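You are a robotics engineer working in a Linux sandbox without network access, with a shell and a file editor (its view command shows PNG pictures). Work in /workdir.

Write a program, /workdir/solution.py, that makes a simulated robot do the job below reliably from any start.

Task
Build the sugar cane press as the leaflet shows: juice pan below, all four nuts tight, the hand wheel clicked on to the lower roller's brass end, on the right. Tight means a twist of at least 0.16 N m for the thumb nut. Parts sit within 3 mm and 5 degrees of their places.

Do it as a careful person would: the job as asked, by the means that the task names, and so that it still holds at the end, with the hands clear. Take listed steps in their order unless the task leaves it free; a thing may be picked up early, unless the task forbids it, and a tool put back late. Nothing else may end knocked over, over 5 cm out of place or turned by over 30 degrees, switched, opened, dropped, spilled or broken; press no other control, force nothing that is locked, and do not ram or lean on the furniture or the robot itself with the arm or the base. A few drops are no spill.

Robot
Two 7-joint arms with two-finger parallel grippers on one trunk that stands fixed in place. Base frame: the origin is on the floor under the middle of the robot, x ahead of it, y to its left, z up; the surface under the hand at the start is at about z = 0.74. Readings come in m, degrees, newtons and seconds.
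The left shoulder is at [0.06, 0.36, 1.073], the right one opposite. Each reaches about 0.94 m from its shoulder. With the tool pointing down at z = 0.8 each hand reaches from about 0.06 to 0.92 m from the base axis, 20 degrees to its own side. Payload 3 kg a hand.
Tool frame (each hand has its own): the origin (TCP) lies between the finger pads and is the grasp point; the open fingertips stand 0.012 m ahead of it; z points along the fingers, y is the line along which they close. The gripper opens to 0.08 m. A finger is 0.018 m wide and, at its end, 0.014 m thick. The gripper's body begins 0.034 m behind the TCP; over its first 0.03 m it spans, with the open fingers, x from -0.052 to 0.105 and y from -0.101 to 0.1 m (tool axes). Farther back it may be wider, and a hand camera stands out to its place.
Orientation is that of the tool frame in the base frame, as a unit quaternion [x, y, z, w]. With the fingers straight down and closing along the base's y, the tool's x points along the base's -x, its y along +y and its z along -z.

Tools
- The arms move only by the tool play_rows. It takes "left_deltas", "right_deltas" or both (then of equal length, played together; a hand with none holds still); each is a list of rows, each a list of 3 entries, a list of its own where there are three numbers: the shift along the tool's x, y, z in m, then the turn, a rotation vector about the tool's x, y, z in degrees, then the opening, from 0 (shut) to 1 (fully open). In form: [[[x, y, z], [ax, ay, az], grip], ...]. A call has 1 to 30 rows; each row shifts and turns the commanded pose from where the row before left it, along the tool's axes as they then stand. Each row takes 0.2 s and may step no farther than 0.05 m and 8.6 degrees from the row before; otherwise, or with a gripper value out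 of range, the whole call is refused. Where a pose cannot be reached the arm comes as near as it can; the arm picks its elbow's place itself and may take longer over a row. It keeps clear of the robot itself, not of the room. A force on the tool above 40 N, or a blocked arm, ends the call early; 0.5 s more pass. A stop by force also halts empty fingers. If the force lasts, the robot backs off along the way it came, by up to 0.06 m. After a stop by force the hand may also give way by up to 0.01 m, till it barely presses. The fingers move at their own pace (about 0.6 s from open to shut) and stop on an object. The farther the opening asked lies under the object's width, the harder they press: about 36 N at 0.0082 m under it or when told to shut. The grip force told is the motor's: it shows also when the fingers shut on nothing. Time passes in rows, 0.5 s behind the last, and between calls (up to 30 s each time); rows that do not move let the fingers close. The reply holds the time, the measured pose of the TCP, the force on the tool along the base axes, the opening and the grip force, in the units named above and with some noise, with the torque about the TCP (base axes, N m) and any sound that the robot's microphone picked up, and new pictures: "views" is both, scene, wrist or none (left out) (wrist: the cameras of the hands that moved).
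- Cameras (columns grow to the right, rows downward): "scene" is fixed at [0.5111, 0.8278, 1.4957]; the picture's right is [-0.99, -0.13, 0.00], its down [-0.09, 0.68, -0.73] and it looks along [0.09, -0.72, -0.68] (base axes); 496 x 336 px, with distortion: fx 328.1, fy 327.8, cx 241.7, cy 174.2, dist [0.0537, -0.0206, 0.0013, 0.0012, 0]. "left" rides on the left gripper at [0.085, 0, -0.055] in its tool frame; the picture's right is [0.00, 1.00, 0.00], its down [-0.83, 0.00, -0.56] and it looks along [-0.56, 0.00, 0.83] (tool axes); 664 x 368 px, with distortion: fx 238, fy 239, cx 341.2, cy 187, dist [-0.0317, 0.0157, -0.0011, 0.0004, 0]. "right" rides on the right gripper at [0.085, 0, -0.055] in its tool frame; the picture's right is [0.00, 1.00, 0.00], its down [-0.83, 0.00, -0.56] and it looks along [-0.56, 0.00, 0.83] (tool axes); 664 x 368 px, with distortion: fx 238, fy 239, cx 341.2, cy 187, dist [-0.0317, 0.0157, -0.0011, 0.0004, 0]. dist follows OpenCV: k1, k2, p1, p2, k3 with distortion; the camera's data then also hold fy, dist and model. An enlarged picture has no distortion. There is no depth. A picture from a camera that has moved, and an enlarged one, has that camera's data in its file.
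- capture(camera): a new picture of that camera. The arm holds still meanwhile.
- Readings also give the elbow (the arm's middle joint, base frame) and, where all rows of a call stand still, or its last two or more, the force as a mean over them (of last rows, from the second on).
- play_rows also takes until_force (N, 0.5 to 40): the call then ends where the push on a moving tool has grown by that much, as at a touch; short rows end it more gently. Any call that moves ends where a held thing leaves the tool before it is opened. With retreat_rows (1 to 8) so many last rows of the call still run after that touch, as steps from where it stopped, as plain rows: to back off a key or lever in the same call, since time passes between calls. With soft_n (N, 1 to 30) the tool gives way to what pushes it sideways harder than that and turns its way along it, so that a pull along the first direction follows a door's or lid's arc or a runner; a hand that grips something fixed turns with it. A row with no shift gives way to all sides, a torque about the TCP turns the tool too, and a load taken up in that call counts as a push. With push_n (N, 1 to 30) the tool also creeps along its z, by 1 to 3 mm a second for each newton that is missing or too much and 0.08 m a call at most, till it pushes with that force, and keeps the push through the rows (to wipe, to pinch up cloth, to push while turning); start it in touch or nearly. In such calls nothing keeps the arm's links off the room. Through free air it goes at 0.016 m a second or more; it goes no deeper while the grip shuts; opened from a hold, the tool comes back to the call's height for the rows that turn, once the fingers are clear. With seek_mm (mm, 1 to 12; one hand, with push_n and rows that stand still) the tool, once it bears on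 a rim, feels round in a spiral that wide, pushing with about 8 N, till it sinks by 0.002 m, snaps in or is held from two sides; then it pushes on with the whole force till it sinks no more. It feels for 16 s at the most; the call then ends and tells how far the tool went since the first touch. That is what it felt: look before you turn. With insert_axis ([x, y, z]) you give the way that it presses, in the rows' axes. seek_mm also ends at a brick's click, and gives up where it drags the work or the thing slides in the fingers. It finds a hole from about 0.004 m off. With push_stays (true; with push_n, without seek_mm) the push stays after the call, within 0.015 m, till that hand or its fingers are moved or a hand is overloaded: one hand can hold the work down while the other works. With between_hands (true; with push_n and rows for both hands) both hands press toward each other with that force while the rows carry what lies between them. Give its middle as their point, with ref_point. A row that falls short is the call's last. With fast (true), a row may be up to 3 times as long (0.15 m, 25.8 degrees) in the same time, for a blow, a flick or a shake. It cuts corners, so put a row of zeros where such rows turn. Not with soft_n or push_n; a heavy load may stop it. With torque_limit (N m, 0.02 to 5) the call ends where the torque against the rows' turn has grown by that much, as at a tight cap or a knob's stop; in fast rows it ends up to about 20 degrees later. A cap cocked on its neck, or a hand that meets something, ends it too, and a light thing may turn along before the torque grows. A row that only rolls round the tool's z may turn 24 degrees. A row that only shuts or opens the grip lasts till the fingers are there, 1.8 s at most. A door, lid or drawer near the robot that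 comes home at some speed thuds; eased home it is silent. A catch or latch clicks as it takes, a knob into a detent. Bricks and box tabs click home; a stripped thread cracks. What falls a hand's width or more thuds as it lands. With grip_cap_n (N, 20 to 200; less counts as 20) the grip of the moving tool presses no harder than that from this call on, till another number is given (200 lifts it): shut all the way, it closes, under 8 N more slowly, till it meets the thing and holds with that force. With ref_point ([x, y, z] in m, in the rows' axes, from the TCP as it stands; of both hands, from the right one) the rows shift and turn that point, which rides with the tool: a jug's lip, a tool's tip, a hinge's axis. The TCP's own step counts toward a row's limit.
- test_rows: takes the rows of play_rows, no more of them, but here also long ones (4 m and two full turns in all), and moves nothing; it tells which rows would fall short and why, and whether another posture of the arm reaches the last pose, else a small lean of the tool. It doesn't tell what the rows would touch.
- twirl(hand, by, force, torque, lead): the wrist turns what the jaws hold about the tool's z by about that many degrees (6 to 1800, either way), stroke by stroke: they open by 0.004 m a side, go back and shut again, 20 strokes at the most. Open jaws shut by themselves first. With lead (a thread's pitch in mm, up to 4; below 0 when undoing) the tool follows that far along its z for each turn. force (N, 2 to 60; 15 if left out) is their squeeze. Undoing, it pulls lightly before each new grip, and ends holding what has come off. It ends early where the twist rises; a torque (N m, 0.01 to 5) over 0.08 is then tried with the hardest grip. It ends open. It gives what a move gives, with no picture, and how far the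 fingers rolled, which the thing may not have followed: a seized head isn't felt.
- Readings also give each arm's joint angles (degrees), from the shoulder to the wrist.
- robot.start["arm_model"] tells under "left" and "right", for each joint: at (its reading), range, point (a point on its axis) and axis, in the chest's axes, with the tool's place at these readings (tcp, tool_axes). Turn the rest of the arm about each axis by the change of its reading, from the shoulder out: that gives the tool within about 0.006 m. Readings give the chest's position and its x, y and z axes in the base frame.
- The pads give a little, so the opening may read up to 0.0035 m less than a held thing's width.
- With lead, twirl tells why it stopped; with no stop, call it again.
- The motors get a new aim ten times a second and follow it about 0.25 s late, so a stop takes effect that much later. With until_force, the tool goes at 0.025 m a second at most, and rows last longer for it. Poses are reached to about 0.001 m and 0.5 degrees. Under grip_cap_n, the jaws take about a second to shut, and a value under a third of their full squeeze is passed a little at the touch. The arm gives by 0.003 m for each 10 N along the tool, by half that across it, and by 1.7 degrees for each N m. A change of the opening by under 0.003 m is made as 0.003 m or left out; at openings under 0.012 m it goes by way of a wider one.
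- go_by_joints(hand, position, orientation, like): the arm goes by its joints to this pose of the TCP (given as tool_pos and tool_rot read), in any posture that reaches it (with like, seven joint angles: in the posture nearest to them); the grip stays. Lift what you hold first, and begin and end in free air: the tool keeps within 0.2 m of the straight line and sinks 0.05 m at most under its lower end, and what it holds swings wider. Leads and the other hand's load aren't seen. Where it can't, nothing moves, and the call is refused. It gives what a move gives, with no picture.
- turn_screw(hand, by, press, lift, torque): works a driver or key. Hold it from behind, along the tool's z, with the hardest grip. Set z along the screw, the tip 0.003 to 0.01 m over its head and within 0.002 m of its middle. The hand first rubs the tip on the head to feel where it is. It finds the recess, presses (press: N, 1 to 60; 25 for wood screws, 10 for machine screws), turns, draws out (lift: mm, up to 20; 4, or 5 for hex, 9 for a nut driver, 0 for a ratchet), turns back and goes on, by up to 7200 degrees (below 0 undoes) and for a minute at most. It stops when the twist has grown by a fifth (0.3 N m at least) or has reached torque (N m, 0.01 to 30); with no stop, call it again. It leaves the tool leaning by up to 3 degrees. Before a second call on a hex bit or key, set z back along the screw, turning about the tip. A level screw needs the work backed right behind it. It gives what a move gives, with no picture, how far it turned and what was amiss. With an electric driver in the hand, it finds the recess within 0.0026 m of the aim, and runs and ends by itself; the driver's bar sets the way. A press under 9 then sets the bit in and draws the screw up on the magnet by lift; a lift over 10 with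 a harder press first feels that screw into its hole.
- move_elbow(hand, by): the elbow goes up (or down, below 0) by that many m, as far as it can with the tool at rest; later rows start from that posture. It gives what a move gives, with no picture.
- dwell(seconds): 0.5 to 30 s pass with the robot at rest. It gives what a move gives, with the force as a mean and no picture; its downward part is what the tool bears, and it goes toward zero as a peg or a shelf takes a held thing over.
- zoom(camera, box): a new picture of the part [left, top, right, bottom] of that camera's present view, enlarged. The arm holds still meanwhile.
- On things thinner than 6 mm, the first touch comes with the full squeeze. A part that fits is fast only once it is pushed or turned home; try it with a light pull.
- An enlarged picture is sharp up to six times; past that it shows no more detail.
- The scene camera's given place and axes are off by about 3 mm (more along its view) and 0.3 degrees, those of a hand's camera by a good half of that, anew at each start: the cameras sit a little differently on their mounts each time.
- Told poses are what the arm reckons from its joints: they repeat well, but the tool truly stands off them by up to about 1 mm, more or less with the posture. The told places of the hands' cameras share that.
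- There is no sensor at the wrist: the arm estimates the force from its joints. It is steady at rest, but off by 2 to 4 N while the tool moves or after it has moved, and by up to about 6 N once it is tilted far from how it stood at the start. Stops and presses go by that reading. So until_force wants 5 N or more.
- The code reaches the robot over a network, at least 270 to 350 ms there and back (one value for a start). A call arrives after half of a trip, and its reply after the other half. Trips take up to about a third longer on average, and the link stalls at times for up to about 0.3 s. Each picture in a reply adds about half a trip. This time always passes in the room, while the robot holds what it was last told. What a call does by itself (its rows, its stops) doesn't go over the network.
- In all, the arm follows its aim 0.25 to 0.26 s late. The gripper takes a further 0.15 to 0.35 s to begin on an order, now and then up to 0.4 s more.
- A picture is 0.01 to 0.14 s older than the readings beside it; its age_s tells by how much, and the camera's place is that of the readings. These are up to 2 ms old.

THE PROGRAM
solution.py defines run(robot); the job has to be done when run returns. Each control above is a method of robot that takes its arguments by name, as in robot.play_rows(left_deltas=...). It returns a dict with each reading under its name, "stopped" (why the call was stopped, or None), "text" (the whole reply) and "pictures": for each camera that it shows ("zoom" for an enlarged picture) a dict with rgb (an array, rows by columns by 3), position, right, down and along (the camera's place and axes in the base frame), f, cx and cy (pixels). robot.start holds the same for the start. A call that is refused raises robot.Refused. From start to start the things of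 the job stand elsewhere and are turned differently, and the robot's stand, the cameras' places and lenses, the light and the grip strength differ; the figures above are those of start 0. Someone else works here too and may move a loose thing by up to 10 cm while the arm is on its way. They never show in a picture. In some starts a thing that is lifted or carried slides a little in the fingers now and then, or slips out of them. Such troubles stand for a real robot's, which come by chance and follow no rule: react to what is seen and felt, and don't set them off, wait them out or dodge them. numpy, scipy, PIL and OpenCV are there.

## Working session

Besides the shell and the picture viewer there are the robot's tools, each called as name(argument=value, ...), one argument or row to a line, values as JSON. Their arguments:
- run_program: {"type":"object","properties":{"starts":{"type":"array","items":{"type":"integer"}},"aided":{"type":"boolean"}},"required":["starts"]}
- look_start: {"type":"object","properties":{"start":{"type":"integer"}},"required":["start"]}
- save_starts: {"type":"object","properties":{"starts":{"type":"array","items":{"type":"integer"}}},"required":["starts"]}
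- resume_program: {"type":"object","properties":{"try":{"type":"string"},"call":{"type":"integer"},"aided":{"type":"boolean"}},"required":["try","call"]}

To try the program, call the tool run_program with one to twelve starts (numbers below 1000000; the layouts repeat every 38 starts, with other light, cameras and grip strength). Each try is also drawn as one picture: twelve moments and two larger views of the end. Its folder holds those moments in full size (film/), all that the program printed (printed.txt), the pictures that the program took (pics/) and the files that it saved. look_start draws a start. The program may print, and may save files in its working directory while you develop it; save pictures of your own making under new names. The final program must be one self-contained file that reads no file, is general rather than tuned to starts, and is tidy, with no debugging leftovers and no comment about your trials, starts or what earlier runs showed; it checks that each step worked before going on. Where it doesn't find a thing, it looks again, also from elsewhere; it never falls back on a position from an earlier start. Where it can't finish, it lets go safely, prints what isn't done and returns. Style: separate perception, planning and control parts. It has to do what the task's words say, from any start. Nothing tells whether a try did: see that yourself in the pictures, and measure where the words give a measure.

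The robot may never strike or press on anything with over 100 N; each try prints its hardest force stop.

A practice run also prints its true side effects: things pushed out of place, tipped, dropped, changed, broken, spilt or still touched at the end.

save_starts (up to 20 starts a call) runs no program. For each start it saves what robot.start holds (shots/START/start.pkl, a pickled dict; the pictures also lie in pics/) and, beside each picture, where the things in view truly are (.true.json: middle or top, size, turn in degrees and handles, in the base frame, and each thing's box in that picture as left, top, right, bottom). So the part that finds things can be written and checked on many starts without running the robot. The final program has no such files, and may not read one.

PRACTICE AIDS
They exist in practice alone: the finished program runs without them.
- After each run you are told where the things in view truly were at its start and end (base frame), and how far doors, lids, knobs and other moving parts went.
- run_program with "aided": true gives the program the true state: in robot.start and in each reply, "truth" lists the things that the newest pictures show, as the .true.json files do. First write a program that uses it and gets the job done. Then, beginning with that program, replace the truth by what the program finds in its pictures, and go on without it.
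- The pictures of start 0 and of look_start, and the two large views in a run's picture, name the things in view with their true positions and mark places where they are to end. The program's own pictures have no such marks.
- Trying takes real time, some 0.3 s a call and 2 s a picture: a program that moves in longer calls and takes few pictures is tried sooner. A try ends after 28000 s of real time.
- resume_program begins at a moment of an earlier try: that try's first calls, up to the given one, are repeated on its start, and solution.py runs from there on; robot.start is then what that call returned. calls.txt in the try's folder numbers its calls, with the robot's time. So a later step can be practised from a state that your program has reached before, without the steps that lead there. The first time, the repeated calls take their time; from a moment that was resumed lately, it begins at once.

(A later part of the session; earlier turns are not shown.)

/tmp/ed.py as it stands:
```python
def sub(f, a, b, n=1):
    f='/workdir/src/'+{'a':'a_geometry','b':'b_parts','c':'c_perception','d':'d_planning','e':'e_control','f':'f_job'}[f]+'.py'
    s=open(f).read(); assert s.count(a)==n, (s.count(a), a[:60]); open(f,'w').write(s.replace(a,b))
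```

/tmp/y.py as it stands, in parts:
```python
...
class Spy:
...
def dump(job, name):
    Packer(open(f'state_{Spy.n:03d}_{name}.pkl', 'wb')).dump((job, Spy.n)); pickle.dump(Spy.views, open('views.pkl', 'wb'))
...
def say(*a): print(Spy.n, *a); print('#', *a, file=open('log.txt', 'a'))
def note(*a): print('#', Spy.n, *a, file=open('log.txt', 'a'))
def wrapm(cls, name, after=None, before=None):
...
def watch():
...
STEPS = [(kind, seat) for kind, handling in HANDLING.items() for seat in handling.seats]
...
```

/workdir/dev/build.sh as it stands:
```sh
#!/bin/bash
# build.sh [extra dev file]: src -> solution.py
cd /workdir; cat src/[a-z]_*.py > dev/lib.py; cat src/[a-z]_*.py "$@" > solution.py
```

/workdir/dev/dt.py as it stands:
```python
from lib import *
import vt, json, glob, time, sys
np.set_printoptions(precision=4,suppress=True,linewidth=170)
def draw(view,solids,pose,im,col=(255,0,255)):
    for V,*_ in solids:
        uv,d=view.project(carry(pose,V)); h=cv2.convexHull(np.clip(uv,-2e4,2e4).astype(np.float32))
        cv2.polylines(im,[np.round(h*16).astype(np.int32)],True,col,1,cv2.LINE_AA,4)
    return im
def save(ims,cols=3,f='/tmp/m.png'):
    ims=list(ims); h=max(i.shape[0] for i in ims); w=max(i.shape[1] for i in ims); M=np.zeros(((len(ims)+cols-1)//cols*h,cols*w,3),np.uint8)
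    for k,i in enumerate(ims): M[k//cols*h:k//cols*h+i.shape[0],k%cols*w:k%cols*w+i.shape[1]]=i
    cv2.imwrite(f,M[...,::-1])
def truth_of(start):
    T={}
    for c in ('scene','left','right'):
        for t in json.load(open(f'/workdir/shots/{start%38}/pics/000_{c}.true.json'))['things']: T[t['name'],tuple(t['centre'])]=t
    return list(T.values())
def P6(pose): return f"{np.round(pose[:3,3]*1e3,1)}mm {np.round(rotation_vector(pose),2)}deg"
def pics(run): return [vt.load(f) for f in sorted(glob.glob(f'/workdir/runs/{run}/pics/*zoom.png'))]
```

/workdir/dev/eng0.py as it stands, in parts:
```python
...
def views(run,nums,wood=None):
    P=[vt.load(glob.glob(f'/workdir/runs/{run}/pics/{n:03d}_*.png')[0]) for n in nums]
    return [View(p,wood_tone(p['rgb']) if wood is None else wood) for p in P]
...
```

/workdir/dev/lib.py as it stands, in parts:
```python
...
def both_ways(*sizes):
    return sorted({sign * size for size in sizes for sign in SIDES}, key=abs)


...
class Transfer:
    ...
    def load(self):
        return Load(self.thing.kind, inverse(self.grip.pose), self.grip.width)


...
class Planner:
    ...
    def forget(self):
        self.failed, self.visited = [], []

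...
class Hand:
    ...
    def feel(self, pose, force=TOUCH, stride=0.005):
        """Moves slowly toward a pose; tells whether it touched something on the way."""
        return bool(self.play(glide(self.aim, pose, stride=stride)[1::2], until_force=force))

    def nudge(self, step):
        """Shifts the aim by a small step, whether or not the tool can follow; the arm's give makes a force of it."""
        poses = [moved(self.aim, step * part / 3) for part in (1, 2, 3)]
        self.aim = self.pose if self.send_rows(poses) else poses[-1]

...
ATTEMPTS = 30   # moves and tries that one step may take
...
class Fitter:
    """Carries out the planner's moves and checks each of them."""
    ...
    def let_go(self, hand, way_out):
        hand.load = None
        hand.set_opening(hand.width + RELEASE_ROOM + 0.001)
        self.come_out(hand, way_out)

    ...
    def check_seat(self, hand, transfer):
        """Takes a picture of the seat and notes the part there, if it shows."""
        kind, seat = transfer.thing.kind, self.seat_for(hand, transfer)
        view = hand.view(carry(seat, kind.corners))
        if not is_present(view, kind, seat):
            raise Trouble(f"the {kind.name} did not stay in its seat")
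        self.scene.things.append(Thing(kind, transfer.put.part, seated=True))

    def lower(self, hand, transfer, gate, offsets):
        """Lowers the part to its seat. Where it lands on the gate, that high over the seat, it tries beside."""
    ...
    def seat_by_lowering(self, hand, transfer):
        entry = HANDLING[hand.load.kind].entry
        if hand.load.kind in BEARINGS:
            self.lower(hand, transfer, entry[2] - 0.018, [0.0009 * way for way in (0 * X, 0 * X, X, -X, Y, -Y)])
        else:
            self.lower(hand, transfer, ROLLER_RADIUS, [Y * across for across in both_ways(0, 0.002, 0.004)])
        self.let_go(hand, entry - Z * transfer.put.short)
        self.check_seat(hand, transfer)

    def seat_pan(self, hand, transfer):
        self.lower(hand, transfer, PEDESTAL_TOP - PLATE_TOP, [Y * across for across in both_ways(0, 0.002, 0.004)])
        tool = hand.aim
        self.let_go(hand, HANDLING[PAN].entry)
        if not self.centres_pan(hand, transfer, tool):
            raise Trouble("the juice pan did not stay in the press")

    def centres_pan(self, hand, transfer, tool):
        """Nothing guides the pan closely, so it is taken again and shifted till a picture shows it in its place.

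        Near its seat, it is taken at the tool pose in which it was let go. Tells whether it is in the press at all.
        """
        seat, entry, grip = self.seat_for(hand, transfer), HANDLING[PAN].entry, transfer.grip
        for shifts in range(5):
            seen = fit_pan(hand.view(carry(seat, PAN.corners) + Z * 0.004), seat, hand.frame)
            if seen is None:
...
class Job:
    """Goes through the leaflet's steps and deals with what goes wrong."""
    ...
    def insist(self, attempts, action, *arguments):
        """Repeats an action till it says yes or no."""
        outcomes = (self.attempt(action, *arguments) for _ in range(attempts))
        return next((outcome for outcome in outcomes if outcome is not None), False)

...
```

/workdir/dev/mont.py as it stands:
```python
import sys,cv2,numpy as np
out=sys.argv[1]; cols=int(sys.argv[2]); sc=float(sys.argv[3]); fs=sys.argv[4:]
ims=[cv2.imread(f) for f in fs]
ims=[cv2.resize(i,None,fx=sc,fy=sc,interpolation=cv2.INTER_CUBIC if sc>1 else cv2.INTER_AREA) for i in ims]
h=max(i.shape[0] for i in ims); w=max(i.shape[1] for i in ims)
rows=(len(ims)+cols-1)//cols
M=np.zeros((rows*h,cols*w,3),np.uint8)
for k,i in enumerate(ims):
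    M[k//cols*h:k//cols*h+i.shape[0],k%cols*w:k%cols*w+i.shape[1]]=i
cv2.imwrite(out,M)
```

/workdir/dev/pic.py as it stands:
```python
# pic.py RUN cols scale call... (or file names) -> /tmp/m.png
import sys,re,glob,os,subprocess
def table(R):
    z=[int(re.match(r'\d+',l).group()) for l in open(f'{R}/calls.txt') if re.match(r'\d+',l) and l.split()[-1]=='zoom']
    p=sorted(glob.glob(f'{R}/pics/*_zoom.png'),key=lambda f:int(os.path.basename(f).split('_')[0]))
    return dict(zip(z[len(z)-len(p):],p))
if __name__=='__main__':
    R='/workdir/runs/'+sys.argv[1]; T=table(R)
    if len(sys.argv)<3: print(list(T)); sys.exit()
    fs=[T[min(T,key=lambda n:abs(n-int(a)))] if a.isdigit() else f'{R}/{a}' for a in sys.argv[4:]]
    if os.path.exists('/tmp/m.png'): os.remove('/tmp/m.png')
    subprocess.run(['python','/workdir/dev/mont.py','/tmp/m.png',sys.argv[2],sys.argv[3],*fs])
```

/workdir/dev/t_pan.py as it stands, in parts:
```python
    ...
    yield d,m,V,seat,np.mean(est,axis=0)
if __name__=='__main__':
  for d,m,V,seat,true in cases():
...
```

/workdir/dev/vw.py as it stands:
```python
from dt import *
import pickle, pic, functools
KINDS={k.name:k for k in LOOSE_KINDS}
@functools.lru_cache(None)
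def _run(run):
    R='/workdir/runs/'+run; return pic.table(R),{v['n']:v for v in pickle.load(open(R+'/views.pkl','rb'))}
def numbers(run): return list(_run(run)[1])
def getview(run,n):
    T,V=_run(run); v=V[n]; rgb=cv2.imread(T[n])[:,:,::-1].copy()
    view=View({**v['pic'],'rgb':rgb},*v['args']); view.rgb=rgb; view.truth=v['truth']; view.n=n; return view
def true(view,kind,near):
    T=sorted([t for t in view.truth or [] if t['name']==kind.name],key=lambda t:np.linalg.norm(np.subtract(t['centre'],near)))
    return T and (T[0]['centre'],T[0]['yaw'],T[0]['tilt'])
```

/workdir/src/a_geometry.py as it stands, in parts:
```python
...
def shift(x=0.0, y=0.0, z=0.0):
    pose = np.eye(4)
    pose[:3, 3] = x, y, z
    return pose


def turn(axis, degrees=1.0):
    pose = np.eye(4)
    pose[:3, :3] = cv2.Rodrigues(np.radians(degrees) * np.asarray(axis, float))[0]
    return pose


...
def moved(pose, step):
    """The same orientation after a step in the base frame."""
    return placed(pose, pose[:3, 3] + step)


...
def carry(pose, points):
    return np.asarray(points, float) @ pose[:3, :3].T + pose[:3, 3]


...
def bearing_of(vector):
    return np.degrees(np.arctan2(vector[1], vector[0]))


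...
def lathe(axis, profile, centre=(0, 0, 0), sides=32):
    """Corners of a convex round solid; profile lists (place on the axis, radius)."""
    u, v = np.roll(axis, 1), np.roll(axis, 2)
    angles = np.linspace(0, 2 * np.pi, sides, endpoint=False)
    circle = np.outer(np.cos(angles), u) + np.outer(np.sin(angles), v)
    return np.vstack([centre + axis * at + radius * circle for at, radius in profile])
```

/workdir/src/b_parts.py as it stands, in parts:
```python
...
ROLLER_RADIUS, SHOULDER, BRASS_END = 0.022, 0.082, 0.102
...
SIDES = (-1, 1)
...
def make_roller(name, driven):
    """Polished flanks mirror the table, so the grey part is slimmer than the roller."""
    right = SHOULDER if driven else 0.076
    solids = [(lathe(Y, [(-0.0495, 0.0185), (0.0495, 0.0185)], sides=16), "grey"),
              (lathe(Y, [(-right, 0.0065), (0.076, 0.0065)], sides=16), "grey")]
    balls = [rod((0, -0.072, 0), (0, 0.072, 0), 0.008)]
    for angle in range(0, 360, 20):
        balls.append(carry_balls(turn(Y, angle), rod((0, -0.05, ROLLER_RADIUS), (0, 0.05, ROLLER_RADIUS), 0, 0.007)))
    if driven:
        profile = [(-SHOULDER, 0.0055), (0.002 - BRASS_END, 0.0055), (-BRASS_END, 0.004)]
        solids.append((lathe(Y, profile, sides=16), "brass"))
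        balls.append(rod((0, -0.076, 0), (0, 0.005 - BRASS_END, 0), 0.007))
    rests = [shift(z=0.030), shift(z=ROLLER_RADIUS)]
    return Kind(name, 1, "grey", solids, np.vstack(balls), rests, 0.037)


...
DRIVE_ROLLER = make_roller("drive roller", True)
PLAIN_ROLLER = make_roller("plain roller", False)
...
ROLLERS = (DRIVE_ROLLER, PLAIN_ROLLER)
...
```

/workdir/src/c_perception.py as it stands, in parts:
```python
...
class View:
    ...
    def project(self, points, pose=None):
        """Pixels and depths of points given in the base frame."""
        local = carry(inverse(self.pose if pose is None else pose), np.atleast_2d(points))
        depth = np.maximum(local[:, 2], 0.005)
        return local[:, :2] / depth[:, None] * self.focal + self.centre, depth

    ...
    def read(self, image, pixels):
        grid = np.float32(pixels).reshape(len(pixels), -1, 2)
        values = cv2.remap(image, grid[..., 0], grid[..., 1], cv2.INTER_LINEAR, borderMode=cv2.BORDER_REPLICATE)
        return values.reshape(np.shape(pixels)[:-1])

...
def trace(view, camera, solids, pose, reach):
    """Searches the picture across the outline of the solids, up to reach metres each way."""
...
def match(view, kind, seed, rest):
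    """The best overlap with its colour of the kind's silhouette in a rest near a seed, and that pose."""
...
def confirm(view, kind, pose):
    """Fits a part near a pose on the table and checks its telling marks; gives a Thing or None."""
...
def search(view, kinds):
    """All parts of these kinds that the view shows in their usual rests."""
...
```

```bash
cd /workdir && cmp solution.py dev/solution_v3.py && cmp solution.py runs/043_start219/solution.py && echo "solution.py = v3 = the file that ran"; ls runs/043_start219 runs/043_start219/film; ls runs/043_start219/pics | tail -8; grep -n "twirl" runs/043_start219/calls.txt | head -30 | cut -c1-200; tail -25 runs/043_start219/calls.txt | cut -c1-160; cat dev/lastpics.py
```

```text
solution.py = v3 = the file that ran
runs/043_start219:
calls.txt
film
film.png
pics
printed.txt
solution.py

runs/043_start219/film:
00_0s.png
01_45s.png
02_71s.png
03_124s.png
04_174s.png
05_248s.png
06_311s.png
07_429s.png
08_684s.png
09_968s.png
10_1101s.png
11_1304s.png
372_zoom.json
372_zoom.png
376_zoom.json
376_zoom.png
383_zoom.json
383_zoom.png
409_zoom.json
409_zoom.png
244:244 478.8 s twirl
245:245 519.6 s twirl
248:248 562.0 s twirl
249:249 611.3 s twirl
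250:250 624.1 s twirl
268:268 684.3 s twirl
269:269 724.9 s twirl
270:270 765.7 s twirl
271:271 814.8 s twirl
272:272 827.8 s twirl
290:290 887.0 s twirl
291:291 927.9 s twirl
292:292 968.5 s twirl
293:293 1017.7 s twirl
294:294 1030.8 s twirl
312:312 1100.6 s twirl
313:313 1141.7 s twirl
314:314 1182.7 s twirl
317:317 1234.7 s twirl
318:318 1241.9 s twirl
334 1266.8 s play_rows
335 1268.3 s play_rows
336 1269.7 s play_rows
337 1271.2 s play_rows
338 1272.7 s play_rows
339 1274.3 s play_rows
340 1275.7 s play_rows
341 1277.2 s play_rows
342 1278.7 s play_rows
343 1280.2 s play_rows
344 1281.7 s play_rows
345 1283.2 s play_rows
346 1284.7 s play_rows
347 1286.2 s play_rows
348 1287.6 s play_rows
349 1289.1 s play_rows
350 1290.6 s play_rows
351 1292.1 s play_rows
352 1293.7 s play_rows
353 1295.2 s play_rows
354 1296.6 s play_rows
355 1298.2 s play_rows
356 1298.5 s zoom
357 1299.2 s test_rows
358 1303.7 s play_rows
from dt import *
run=sorted(glob.glob('/workdir/runs/*'))[-1] if sys.argv[1]=='-' else '/workdir/runs/'+sys.argv[1]
fs=sorted(glob.glob(run+'/pics/*.png'),key=lambda f:int(f.split('/')[-1].split('_')[0]))[-int(sys.argv[2]):]; print([f.split('/')[-1] for f in fs])
k=float(sys.argv[4]) if len(sys.argv)>4 else 1
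save([cv2.resize(cv2.imread(f),None,fx=k,fy=k,interpolation=cv2.INTER_AREA)[...,::-1] for f in fs],int(sys.argv[3]) if len(sys.argv)>3 else 2)
```

View /workdir/runs/043_start219/film.png

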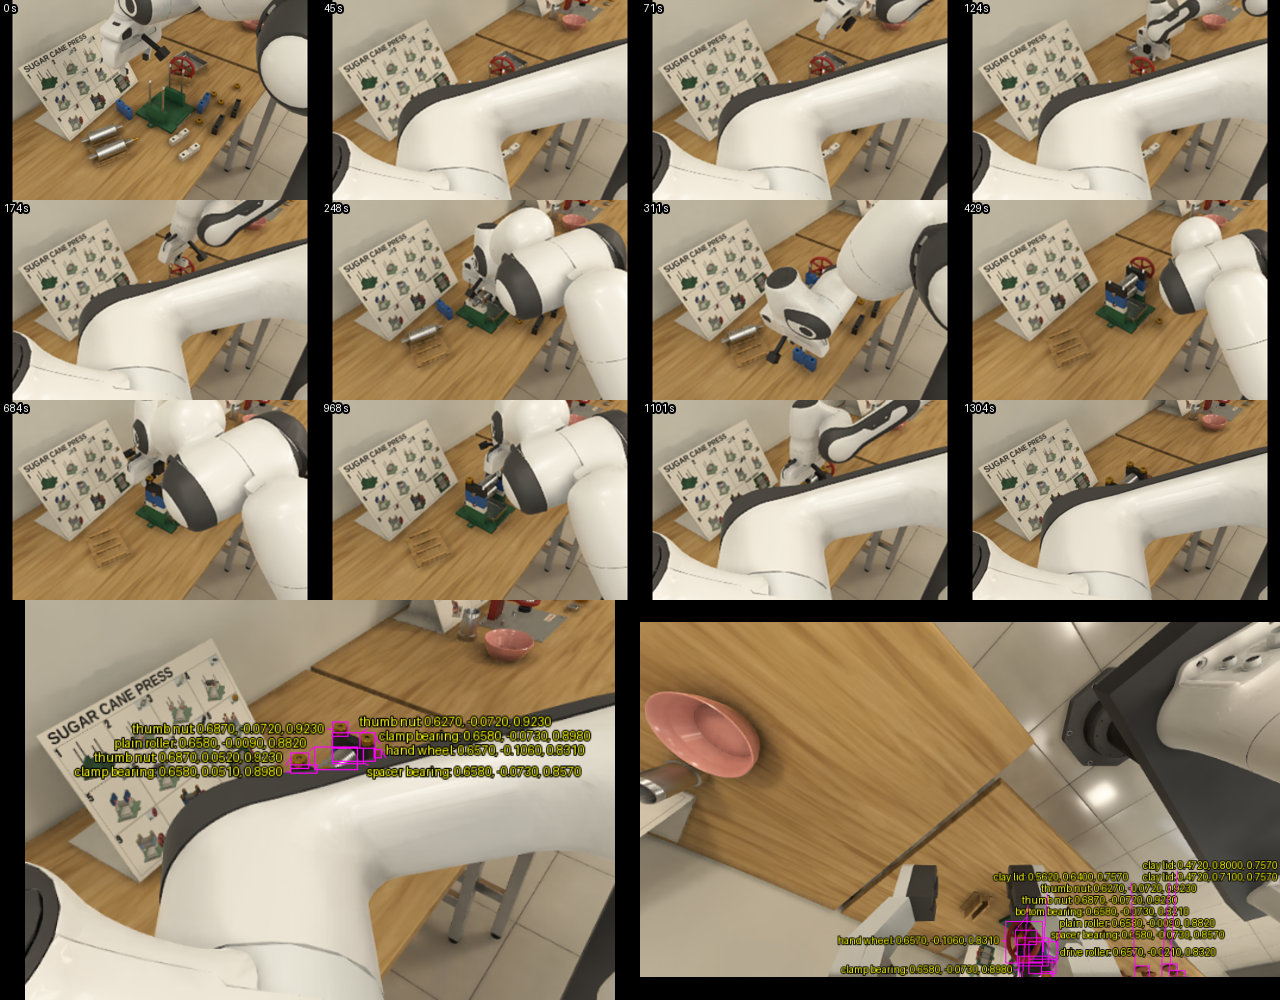

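```bash
cd /workdir && python - <<'EOF'
import glob,cv2,numpy as np,sys
sys.path.insert(0,'dev')
import pic
rows=[]
for s in (219,229):
    R=f'/workdir/runs/043_start{s}'; T=pic.table(R)
    calls=[l.split() for l in open(R+'/calls.txt') if l[0].isdigit()]
    tw=[int(c[0]) for c in calls if c[3]=='twirl']
    ends=[n for n,m in zip(tw,tw[1:]+[9999]) if m-n>6]
    ns=[min(k for k in T if k>e) for e in ends]+[max(T)]
    print(s,ends,ns)
    ims=[]
    for n in ns:
        im=cv2.imread(T[n]); k=min(300/im.shape[0],300/im.shape[1]); im=cv2.resize(im,None,fx=k,fy=k,interpolation=cv2.INTER_AREA)
        c=np.zeros((300,300,3),np.uint8); c[:im.shape[0],:im.shape[1]]=im[:300,:300]; cv2.putText(c,f'{s}:{n}',(4,16),0,0.5,(255,255,255),1); ims.append(c)
    rows.append(np.hstack(ims))
w=max(r.shape[1] for r in rows)
cv2.imwrite('/tmp/m.png',np.vstack([np.pad(r,((0,0),(0,w-r.shape[1]),(0,0))) for r in rows]))
EOF
```

```text
219 [250, 272, 294, 318] [252, 274, 296, 320, 356]
229 [235, 259, 281, 302] [237, 261, 283, 304, 341]
```

View /tmp/m.png

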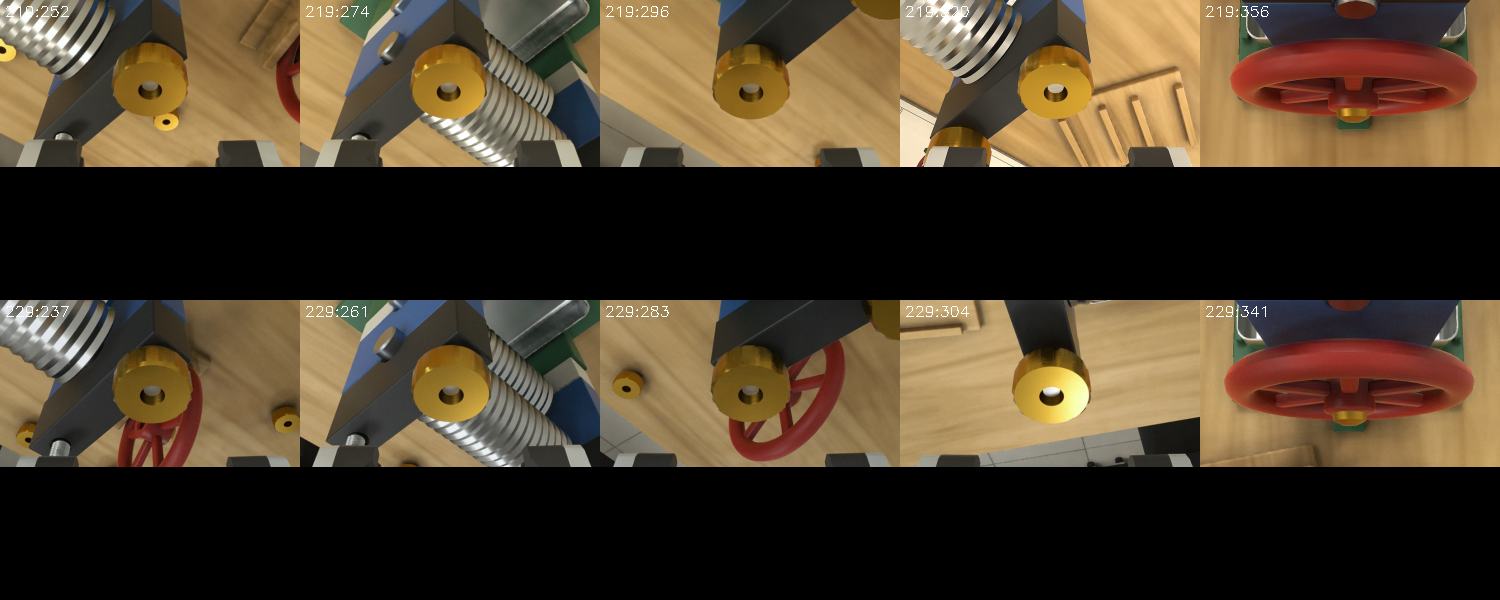

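```bash
cd /workdir && python - <<'EOF'
import glob,json,pickle,numpy as np,re,os
np.set_printoptions(precision=2,suppress=True,linewidth=200)
# where the rollers' middles lie along their axes, from their rest
E=[]
for d in sorted(glob.glob('shots/*')):
    T={}
    for f in glob.glob(d+'/**/*.true.json',recursive=True):
        j=json.load(open(f)); j=j if isinstance(j,list) else next(v for v in j.values() if isinstance(v,list))
        for t in j: T[t['name']]=t
    if {'roller rest','drive roller','plain roller'}<=set(T):
        a=np.radians(T['plain roller']['yaw']); u=np.array([np.sin(a),-np.cos(a),0]); u*=np.sign(u[1])
        E.append([(np.subtract(T[k]['centre'],T['roller rest']['centre'])@u)*1e3 for k in('drive roller','plain roller')])
        last=T
print(len(E),np.mean(E,0),np.std(E,0)); print(last['plain roller']); print(last['drive roller'])
# their y over time in aided tries
for d in sorted(glob.glob('runs/03[0-8]_start*')):
    if not os.path.exists(d+'/views.pkl') or not os.path.exists(d+'/log.txt'): continue
    L=open(d+'/log.txt').read()
    if not re.search('installed True hand wheel',L): continue
    V=pickle.load(open(d+'/views.pkl','rb'))
    nuts={tuple(t['centre']) for v in V[-12:] for t in v['truth'] or [] if 'nut' in t['name'] and abs(t['centre'][2]-.923)<.002}
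    if len({n[1] for n in nuts})<2: continue
    y0=(max(n[1] for n in nuts)+min(n[1] for n in nuts))/2
    marks={int(n):k[:3] for n,k in re.findall(r'# (\d+) installed True (\w+)',L)}
    out=[];prev=None
    for v in V:
        T={t['name']:t for t in v['truth'] or []}
        p=T.get('plain roller'); q=T.get('drive roller')
        if p and q and abs(p['centre'][2]-.882)<.002:
            cur=(round((p['centre'][1]-y0)*1e3),round((q['centre'][1]-y0)*1e3+13))
            if cur!=prev: out.append(f"{marks[min([m for m in marks if m>=v['n']] or [max(marks)])]}{cur}")
            prev=cur
    print(d[5:],' '.join(out))
EOF
```

```text
26 [-13.24  -0.15] [0.37 0.55]
{'name': 'plain roller', 'centre': [0.672, 0.418, 0.77], 'size': [0.044, 0.044, 0.152], 'yaw': -172.0, 'tilt': 90, 'foot_top_z': [0.746, 0.794], 'box': [348, 167, 425, 194]}
{'name': 'drive roller', 'centre': [0.594, 0.393, 0.77], 'size': [0.044, 0.044, 0.178], 'yaw': -172.0, 'tilt': 90, 'foot_top_z': [0.746, 0.794], 'box': [329, 128, 427, 160]}
033_start41 pla(2, 2) han(2, 1)
034_start115 pla(2, 1)
034_start116 pla(2, 1) han(1, 0)
034_start118 pla(2, 1) han(2, 0)
034_start119 pla(2, 2) han(2, 0)
034_start121 pla(2, 2) han(2, 0)
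034_start123 pla(1, 1) thu(2, 1) han(2, 0)
034_start125 pla(2, 2) han(2, 0)
034_start126 pla(1, 2) han(2, 0)
034_start127 pla(1, 2) han(2, 1)
035_start128 pla(2, 2) han(2, 0)
035_start143 pla(2, 2) han(2, 1)
035_start151 pla(1, 1) han(1, 0)
```

```bash
cd /workdir/dev && cat > t_roll.py <<'EOF'
from vw import *
import re,os,glob
np.set_printoptions(precision=1,suppress=True,linewidth=200)
def vec(s): return np.array([float(x) for x in s.replace(',',' ').split()])
def cases(pattern='0[34][0-9]_start*'):
  for d in sorted(glob.glob('/workdir/runs/'+pattern)):
    if not os.path.exists(d+'/views.pkl') or not os.path.exists(d+'/log.txt'): continue
    L=open(d+'/log.txt').read().split('\n'); run=os.path.basename(d)
    for i,l in enumerate(L):
        m=re.match(r'# (\d+) take (\w+) (\w+ roller) \[(.*?)\] to SEAT \[(.*?)\]',l)
        if not m: continue
        j=next((k for k in range(i+1,len(L)) if re.match(r'# \d+ (installed|RECOVER|take)',L[k])),None)
        if j is None or 'installed True' not in L[j]: continue
        rows=[re.match(r'(\d+) \S+ play_rows (\w+) \d+ (\{.*?\}) \[(.*?)\] F \[(.*?)\].* w (\S+) (\S+)',x) for x in L[i+1:j]]
        rows=[(int(r[1]),r[3],vec(r[4]),vec(r[5]),float(r[6]),float(r[7])) for r in rows if r and r[2]==m[2]]
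        yield run,m[2],KINDS[m[3]],vec(m[4]),vec(m[5]),rows,L[j]
if __name__=='__main__':
  out=[]
  for run,side,kind,pos,seat,rows,inst in cases():
    g=next(r for r in rows if r[5]>20); rel=[r for r in rows if r[5]>20][-1]
    try: n=max(k for k in numbers(run) if k<g[0]); v=getview(run,n)
    except Exception as e: continue
    t=true(v,kind,pos); e=re.search(r'true \[\(\[(.*?)\]',inst)
    if not t or not e or v.focal>260: continue
    a=np.radians(t[1]); u=np.array([np.sin(a),-np.cos(a),0]); u*=np.sign(u[1]); off=0.013*(kind is DRIVE_ROLLER)
    c=np.array(t[0])+u*off
    pose=shift(*c)@turn(Z,bearing_of(u)-90)
    f=confirm(v,kind,pose)
    if f is None: continue
    cam=(v.pose[:3,3]-c)
    r=[(f.position-c)@u*1e3,(g[2]-c)@u*1e3,(rel[2][1]-seat[1])*1e3,(vec(e[1])[1]+off-seat[1])*1e3]
    print(run[:13].ljust(13),side[0],kind.name[:5],'fit err, tool-true at grasp, tool-seat at release, true-seat',np.array(r),'cam along/across/up',np.array([cam@u,cam@np.cross(u,Z),cam[2]])*1e3)
    out.append(r)
  print(np.mean(out,0),np.std(out,0))
EOF
OMP_NUM_THREADS=1 python t_roll.py | cut -c1-190 | sed 's/fit err, tool-true at grasp, tool-seat at release, true-seat//; s/cam along.across.up//' | tail -50
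```

```text
034_start118  l plain  [-1.5  1.   3.4  2.8]  [ 87.6   0.2 130.4]
034_start119  l drive  [-1.2  1.2  2.3  2.2]  [ 88.6  -1.8 132.4]
034_start119  l plain  [-1.8  1.4  3.4  2.2]  [ 87.6 -15.8 139.7]
034_start121  l drive  [-2.3  1.1  4.2  2.2]  [ 86.7  -3.9 132.4]
034_start121  l plain  [-2.   1.3  3.3  2.2]  [ 86.4  -1.2 132.9]
034_start122  l drive  [0.4 2.8 3.2 0.3]  [ 88.6   0.6 132.4]
034_start122  l plain  [-0.5  2.8  3.7  1.3]  [ 92.8  -2.4 131.6]
034_start123  l drive  [-2.2  0.   2.9  1.9]  [ 87.   -0.1 129.6]
034_start123  l plain  [-1.4  1.9  3.7  1.9]  [ 88.5   0.1 130.9]
034_start124  l drive  [-2.2  0.5  1.1 -0.2]  [ 88.2   2.4 133.1]
034_start124  l plain  [-1.4  1.8  2.2  0.8]  [ 89.1 -23.2 138.6]
034_start125  l drive  [-0.6  1.9  3.2  1.5]  [ 88.2   0.7 134.3]
034_start125  l plain  [-1.9  0.7  1.8  1.5]  [ 89.8  -6.1 138.5]
034_start126  l drive  [-1.4  1.3  2.4  1.6]  [ 87.3  -0.  132. ]
034_start126  l plain  [-1.6  0.9  1.9  0.6]  [ 86.2  -1.7 130.9]
034_start127  l drive  [-2.6  0.4  3.4  2.2]  [ 91.1  -1.1 134.1]
034_start127  l plain  [-2.   0.8  2.3  1.2]  [ 87.4  -1.6 133.6]
035_start128  l drive  [-1.1  2.3  1.7  0.4]  [ 87.7   2.5 129.7]
035_start128  l plain  [-1.4  1.5  1.4  0.4]  [ 86.9   1.8 131.1]
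035_start129  l drive  [-2.3  0.4  2.9  2.9]  [ 86.6  -1.8 129. ]
035_start129  l plain  [-2.2  0.6  2.7  2.9]  [ 85.6  -2.3 127.8]
035_start131  l drive  [0.  2.5 2.5 0.6]  [ 87.5  -1.4 130.1]
035_start131  l plain  [-0.8  3.4  3.9 -0.4]  [ 88.1  -2.2 129.2]
035_start132  l drive  [-0.8  2.4  2.5  0. ]  [ 88.    4.3 129.4]
035_start132  l plain  [-0.9  2.2  1.9  0. ]  [ 86.1 -14.  138.1]
035_start134  l drive  [-0.9  2.2  2.6  0.2]  [ 88.4   0.2 134.4]
035_start134  l plain  [-1.2  1.6  2.3  1.2]  [ 89.6  -1.2 133.9]
035_start135  l drive  [-1.2  2.1  3.1  1.8]  [ 88.1  -1.6 131.4]
035_start135  l plain  [-2.3  1.4  3.3  1.8]  [ 87.8  -0.6 131.9]
035_start137  l drive  [-2.2  1.5  4.3  2. ]  [ 85.4   1.9 129.1]
035_start137  l plain  [-1.7  1.1  3.3  2. ]  [ 85.3   3.4 129.1]
035_start143  l drive  [-0.4  2.4  2.5  1.1]  [ 90.1   5.7 128.1]
035_start143  l plain  [0.1 3.4 3.2 1.1]  [ 90.8  -0.4 128.4]
035_start147  l drive  [-2.7  0.3  2.6  2. ]  [ 84.8   0.2 134.7]
035_start147  l plain  [-2.5  0.8  3.1  2. ]  [ 83.8  -0.9 131.5]
035_start151  l drive  [-1.   1.5  2.   0.6]  [ 86.1  -4.  130. ]
035_start151  l plain  [-1.3  2.6  2.2  0.6]  [ 89.6  -1.9 129.7]
040_start300  l drive  [-1.5  2.2  4.6  2.5]  [ 85.1   5.1 130.5]
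040_start300  l plain  [-1.2  2.1  4.7  2.5]  [ 84.3   2.4 131.3]
040_start302  l drive  [-1.7  0.9  2.1  1. ]  [ 84.8   1.6 129.9]
040_start302  l plain  [-2.4  0.8  2.7  1. ]  [ 87.4   1.6 131.8]
040_start303  l drive  [-2.   0.2  1.5  1.5]  [ 86.7  -3.2 128.1]
040_start306  l drive  [-1.8  1.4  3.4  1.8]  [ 87.2  -0.5 132.3]
040_start307  l drive  [-1.9  0.6  2.5  2.4]  [ 86.1  -1.7 129.5]
040_start307  l plain  [-1.7  0.8  1.9  1.4]  [ 85.7  -0.2 129.5]
040_start310  l drive  [-0.9  1.6  2.3  1.3]  [ 88.4   3.3 132. ]
040_start311  l drive  [-3.   0.7  2.1  1.6]  [ 86.2  -2.7 131.9]
040_start311  l plain  [-2.   0.8  0.7  0.6]  [ 87.4   0.6 131.5]
042_start321  l drive  [-1.1  1.7  2.5  0.8]  [ 87.   -2.2 132.2]
[-1.5  1.5  2.9  1.5] [0.7 0.8 1.  0.9]
```

```bash
cd /workdir/dev && cat > t_roll2.py <<'EOF'
from t_roll import *
C=[]
for run,side,kind,pos,seat,rows,inst in cases():
    g=next(r for r in rows if r[5]>20)
    try: n=max(k for k in numbers(run) if k<g[0]); v=getview(run,n)
    except Exception as e: continue
    t=true(v,kind,pos)
    if not t or v.focal>260: continue
    a=np.radians(t[1]); u=np.array([np.sin(a),-np.cos(a),0]); u*=np.sign(u[1]); c=np.array(t[0])+u*0.013*(kind is DRIVE_ROLLER)
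    C.append((v,kind,u,c))
print(len(C))
for tall,half in ((0.0185,0.0495),(0.020,0.0495),(0.021,0.0495),(0.022,0.0495),(0.022,0.049),(0.022,0.050)):
    for k in ROLLERS: k.solids[0]=(lathe(Y,[(-half,0.0185),(half,0.0185)],sides=16)*(1,1,tall/0.0185),'grey')
    E=[]
    for v,kind,u,c in C:
        f=confirm(v,kind,shift(*(c+u*0.001))@turn(Z,bearing_of(u)-90))
        E.append([(f.position-c)@u*1e3,(f.position-c)@np.cross(u,Z)*1e3,f.sureness*100] if f else [np.nan]*3)
    print(tall,half,'mean',np.nanmean(E,0),'sd',np.nanstd(E,0),'worst',np.nanmax(np.abs(E),0)[:2],'least',np.nanmin(E,0)[2].round(),'lost',np.isnan(E).any(1).sum())
EOF
OMP_NUM_THREADS=1 python t_roll2.py; cat ev.sh; head -30 t_det.py | cut -c1-170
```

```text
58
0.0185 0.0495 mean [-1.5  0.2 62.9] sd [0.7 0.8 1.4] worst [3.  2.2] least 56.0 lost 0
0.02 0.0495 mean [-1.4  0.1 63.3] sd [0.7 0.7 1.4] worst [3.1 2. ] least 57.0 lost 0
0.021 0.0495 mean [-1.4  0.1 63.4] sd [0.7 0.7 1.4] worst [3. 2.] least 57.0 lost 0
0.022 0.0495 mean [-1.3  0.1 63.4] sd [0.8 0.7 1.4] worst [3. 2.] least 57.0 lost 0
0.022 0.049 mean [-1.3  0.1 63.6] sd [0.7 0.7 1.4] worst [3.  1.9] least 57.0 lost 0
0.022 0.05 mean [-1.3  0.2 63.1] sd [0.7 0.7 1.4] worst [2.9 2.1] least 57.0 lost 0
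#!/bin/bash
# ev.sh RUNPREFIX [starts]: trouble events
cd /workdir/runs; p=$1; shift
for d in $(if [ $# -gt 0 ]; then for s in "$@"; do echo ${p}_start$s; done; else ls -d ${p}_start*; fi); do echo "== $d"; grep -h '^#' $d/log.txt | awk '/ take /{t=$4" "$5" "$6} /RECOVER|NOW/{print $0, (/RECOVER/? "<"t">":"")}' | sed -E 's/ hand did not get through: stopped in row/ row/; s/\([a-z]+ hand\): //; s/; the commanded pose is now the measured one//; s/^# //; s/RECOVER //; s/\(the readings are from after the stop\)//; s/\.0,/,/g' | cut -c1-${W:-190}; done
from dt import *
ims=[]
for run in sorted(glob.glob('/workdir/runs/008_*')):
    s=int(run.split('start')[1]); T=truth_of(s); V=[]; P=[vt.load(f) for f in sorted(glob.glob(run+'/pics/*zoom.png'))[:4]]
    V=[View(p,np.eye(4),table_tone(p['rgb']),0.08) for p in P]
    t0=time.time(); F=[f for v in V for f in search(v,[FRAME])]; fr=max(F,key=lambda f:f[2]); print(s,'frame',fr[1][:3,3],[round(f[2],2) for f in F],round(time.time()-t0,
    L=locate_leaflet(V,fr[1]); print(' leaflet',None if L is None else (L[:3,3],rotation_vector(L)[2].round(1)))
    seen={}
    for v,p in zip(V,P):
        im=p['rgb'].copy()
        if L is not None: v.hide(carry(L,LEAFLET.solids[0][0]),0.004); draw(v,LEAFLET.solids,L,im,(0,255,255))
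        t0=time.time()
        for k,pose,sc in search(v,LOOSE_KINDS):
            draw(v,k.solids,pose,im); c=pose[:3,3]-(pose[:3,1]*0.013 if k is DRIVE_ROLLER else 0)
            t=min([t for t in T if t['name']==k.name],key=lambda t:np.linalg.norm(c-t['centre'])); e=np.linalg.norm((c-t['centre'])[:2])
            if e>0.006: print('  BAD',k.name,c,round(sc,2),round(e*1e3))
            else: seen.setdefault((k.name,tuple(t['centre'])),[]).append(round(sc,2))
        ims.append(im)
    print('  t',round(time.time()-t0,1),' '.join(f"{t['name'][:3]}{seen.get((t['name'],tuple(t['centre'])),'MISSING')}".replace(' ','') for t in T if t['name'] in [k.name
save(ims[1::2][:9])
```

```bash
cd /workdir/dev && cat > t_roll3.py <<'EOF'
exec(open('t_roll2.py').read().split("print(len(C))")[0])
ims=[]
for v,kind,u,c in (C[10],C[31],C[45]):
    pose=shift(*c)@turn(Z,bearing_of(u)-90); px=v.project(carry(pose,kind.corners))[0]
    x0,y0=np.maximum(px.min(0)-18,0).astype(int); x1,y1=(px.max(0)+18).astype(int); K=3
    e=trace(v,v.pose,kind.solids,pose,0.004)
    for base in (v.rgb,np.dstack([np.uint8(v.shades['grey']*255)]*3)):
        im=cv2.resize(base[y0:y1,x0:x1],None,fx=K,fy=K,interpolation=cv2.INTER_CUBIC)
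        for V,_ in kind.solids:
            h=cv2.convexHull(((v.project(carry(pose,V))[0]-(x0,y0)+0.5)*K-0.5).astype(np.float32)); cv2.polylines(im,[np.round(h).astype(np.int32)],True,(255,0,255),1)
        for p in e.pixels[np.isfinite(e.miss)]: cv2.circle(im,tuple(int(a) for a in (p-(x0,y0)+0.5)*K),1,(0,255,0),-1)
        ims.append(im)
H=max(i.shape[0] for i in ims); cv2.imwrite('/tmp/m.png',np.hstack([np.pad(i,((0,H-i.shape[0]),(0,4),(0,0))) for i in ims])[...,::-1])
EOF
OMP_NUM_THREADS=1 python t_roll3.py
```

```text
(no output)
```

View /tmp/m.png

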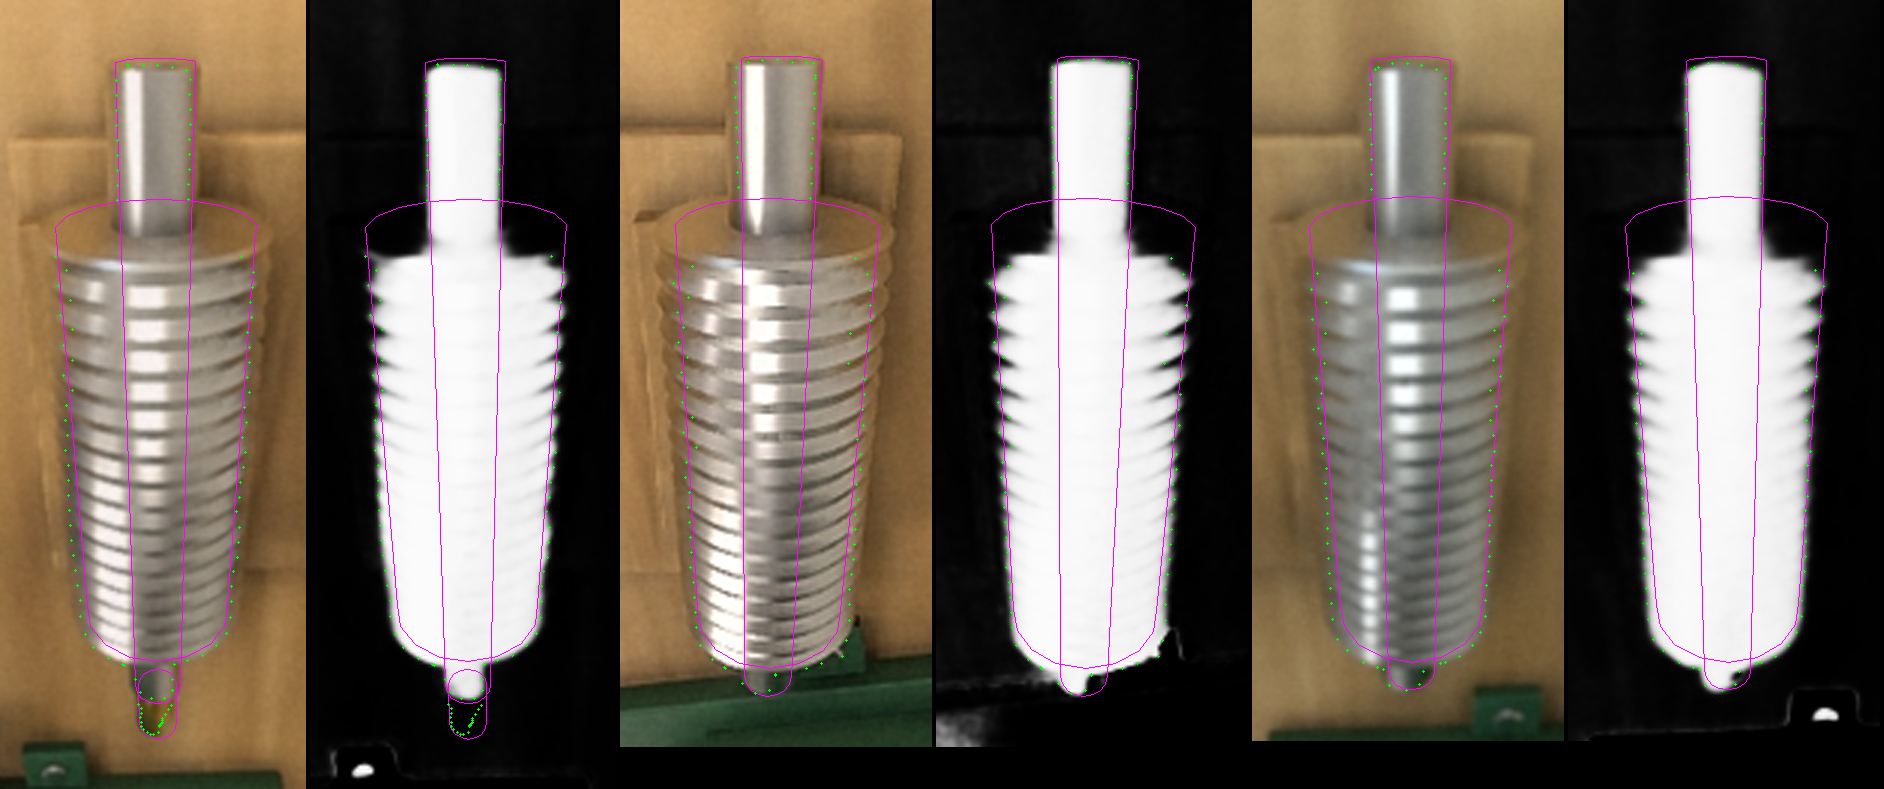

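```bash
cd /workdir/dev && cat > t_roll4.py <<'EOF'
exec(open('t_roll2.py').read().split("print(len(C))")[0])
for tall,end in ((0.0185,0.0745),(0.022,0.075),(0.022,0.0745),(0.022,0.074)):
    for k in ROLLERS:
        k.solids[0]=(lathe(Y,[(-0.0495,0.0185),(0.0495,0.0185)],sides=16)*(1,1,tall/0.0185),'grey')
        k.solids[1]=(lathe(Y,[(-(SHOULDER if k is DRIVE_ROLLER else end),0.0065),(end,0.0065)],sides=16),'grey')
    E=[]
    for v,kind,u,c in C:
        f=confirm(v,kind,shift(*(c+u*0.001))@turn(Z,bearing_of(u)-90))
        E.append([(f.position-c)@u*1e3,(f.position-c)@np.cross(u,Z)*1e3,f.sureness*100] if f else [np.nan]*3)
    E=np.array(E); D=np.array([k is DRIVE_ROLLER for _,k,_,_ in C])
    print(tall,end,'mean',np.nanmean(E,0),'drive/plain',E[D,0].mean().round(1),E[~D,0].mean().round(1),'sd',np.nanstd(E,0),'worst',np.nanmax(np.abs(E),0)[:2],'least',np.nanmin(E,0)[2].round(),'lost',np.isnan(E).any(1).sum())
EOF
OMP_NUM_THREADS=1 python t_roll4.py
```

```text
0.0185 0.0745 mean [-0.   0.3 61.9] drive/plain 0.1 -0.2 sd [0.7 0.8 1.5] worst [1.8 2.5] least 55.0 lost 0
0.022 0.075 mean [-0.4  0.1 63.1] drive/plain -0.3 -0.5 sd [0.8 0.7 1.4] worst [1.9 2.2] least 56.0 lost 0
0.022 0.0745 mean [ 0.1  0.1 62.9] drive/plain 0.2 -0.0 sd [0.7 0.7 1.4] worst [1.9 2.1] least 57.0 lost 0
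0.022 0.074 mean [ 0.5  0.1 62.7] drive/plain 0.6 0.4 sd [0.7 0.6 1.3] worst [2.3 1.4] least 57.0 lost 0
```

```bash
cd /workdir && cat > /tmp/e4.py <<'EOF'
exec(open('/tmp/ed.py').read())
sub('b','''    """Polished flanks mirror the table, so the grey part is slimmer than the roller."""
    right = SHOULDER if driven else 0.076
''','''    """Polished flanks and ends mirror the table, so the grey part is slimmer and shorter than the roller."""
    left = 0.0745
    right = SHOULDER if driven else left
''')
sub('b','(0.076, 0.0065)], sides=16)','(left, 0.0065)], sides=16)')
sub('f','''            self.lower(hand, transfer, ROLLER_RADIUS, [Y * across for across in both_ways(0, 0.002, 0.004)])
        self.let_go(hand, entry - Z * transfer.put.short)
        self.check_seat(hand, transfer)
''','''            self.lower(hand, transfer, ROLLER_RADIUS, [Y * across for across in both_ways(0, 0.002, 0.004)])
        if hand.load.kind is PLAIN_ROLLER:   # the other one is centred when the wheel goes on
            self.centre_roller(hand)
        self.let_go(hand, entry - Z * transfer.put.short)
        self.check_seat(hand, transfer)

    @staticmethod
    def centre_roller(hand):
        """Feels how far the roller slides each way between its bearings and leaves it in the middle."""
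        start, ends = moved(hand.aim, Z * 0.001), []
        for side in SIDES:
            hand.feel(moved(start, Y * side * 0.013), stride=0.002)
            ends.append(hand.pose[1, 3])
        for _ in range(4):
            miss = np.mean(ends) - hand.pose[1, 3]
            if abs(miss) < 0.0006:
                break
            hand.nudge(Y * miss)
''')
EOF
python /tmp/e4.py && python dev/wrap.py; cat > dev/probe_roll.py <<'EOF'
def run(robot):
    watch(); spy = Spy(robot)
    rng = np.random.default_rng(int(robot.start['pictures']['scene']['rgb'].astype(np.int64).sum()))
    old = Fitter.take
    def take(self, transfer):
        hand = old(self, transfer)
        if transfer.thing.kind is PLAIN_ROLLER and transfer.to_seat:
            off = rng.choice([0, 0.002, -0.002, 0.004, -0.004]); note('OFFSET', off)
            hand.load.pose = hand.load.pose @ shift(y=off)
        return hand
    Fitter.take = take
    wrapm(Fitter, 'centre_roller', lambda r, b, hand: note('CENTRED', b, hand.pose[:3, 3]), lambda hand: hand.pose[:3, 3].copy())
    Fitter.centre_roller = staticmethod(Fitter.centre_roller)
    try:
        job = Job(spy); job.insist(3, job.survey); left = []
        for kind, seat in STEPS[:9]:
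            if not job.insist(ATTEMPTS, job.advance, kind, seat):
                left.append(kind.name)
                break
            job.planner.forget()
        job.insist(3, job.withdraw); say('left over', left)
    finally: pickle.dump(Spy.views, open('views.pkl', 'wb'))
EOF
cat dev/hooks.py dev/probe_roll.py > /tmp/y.py; dev/build.sh /tmp/y.py; python -c "import solution"
```

```text
(no output)
```

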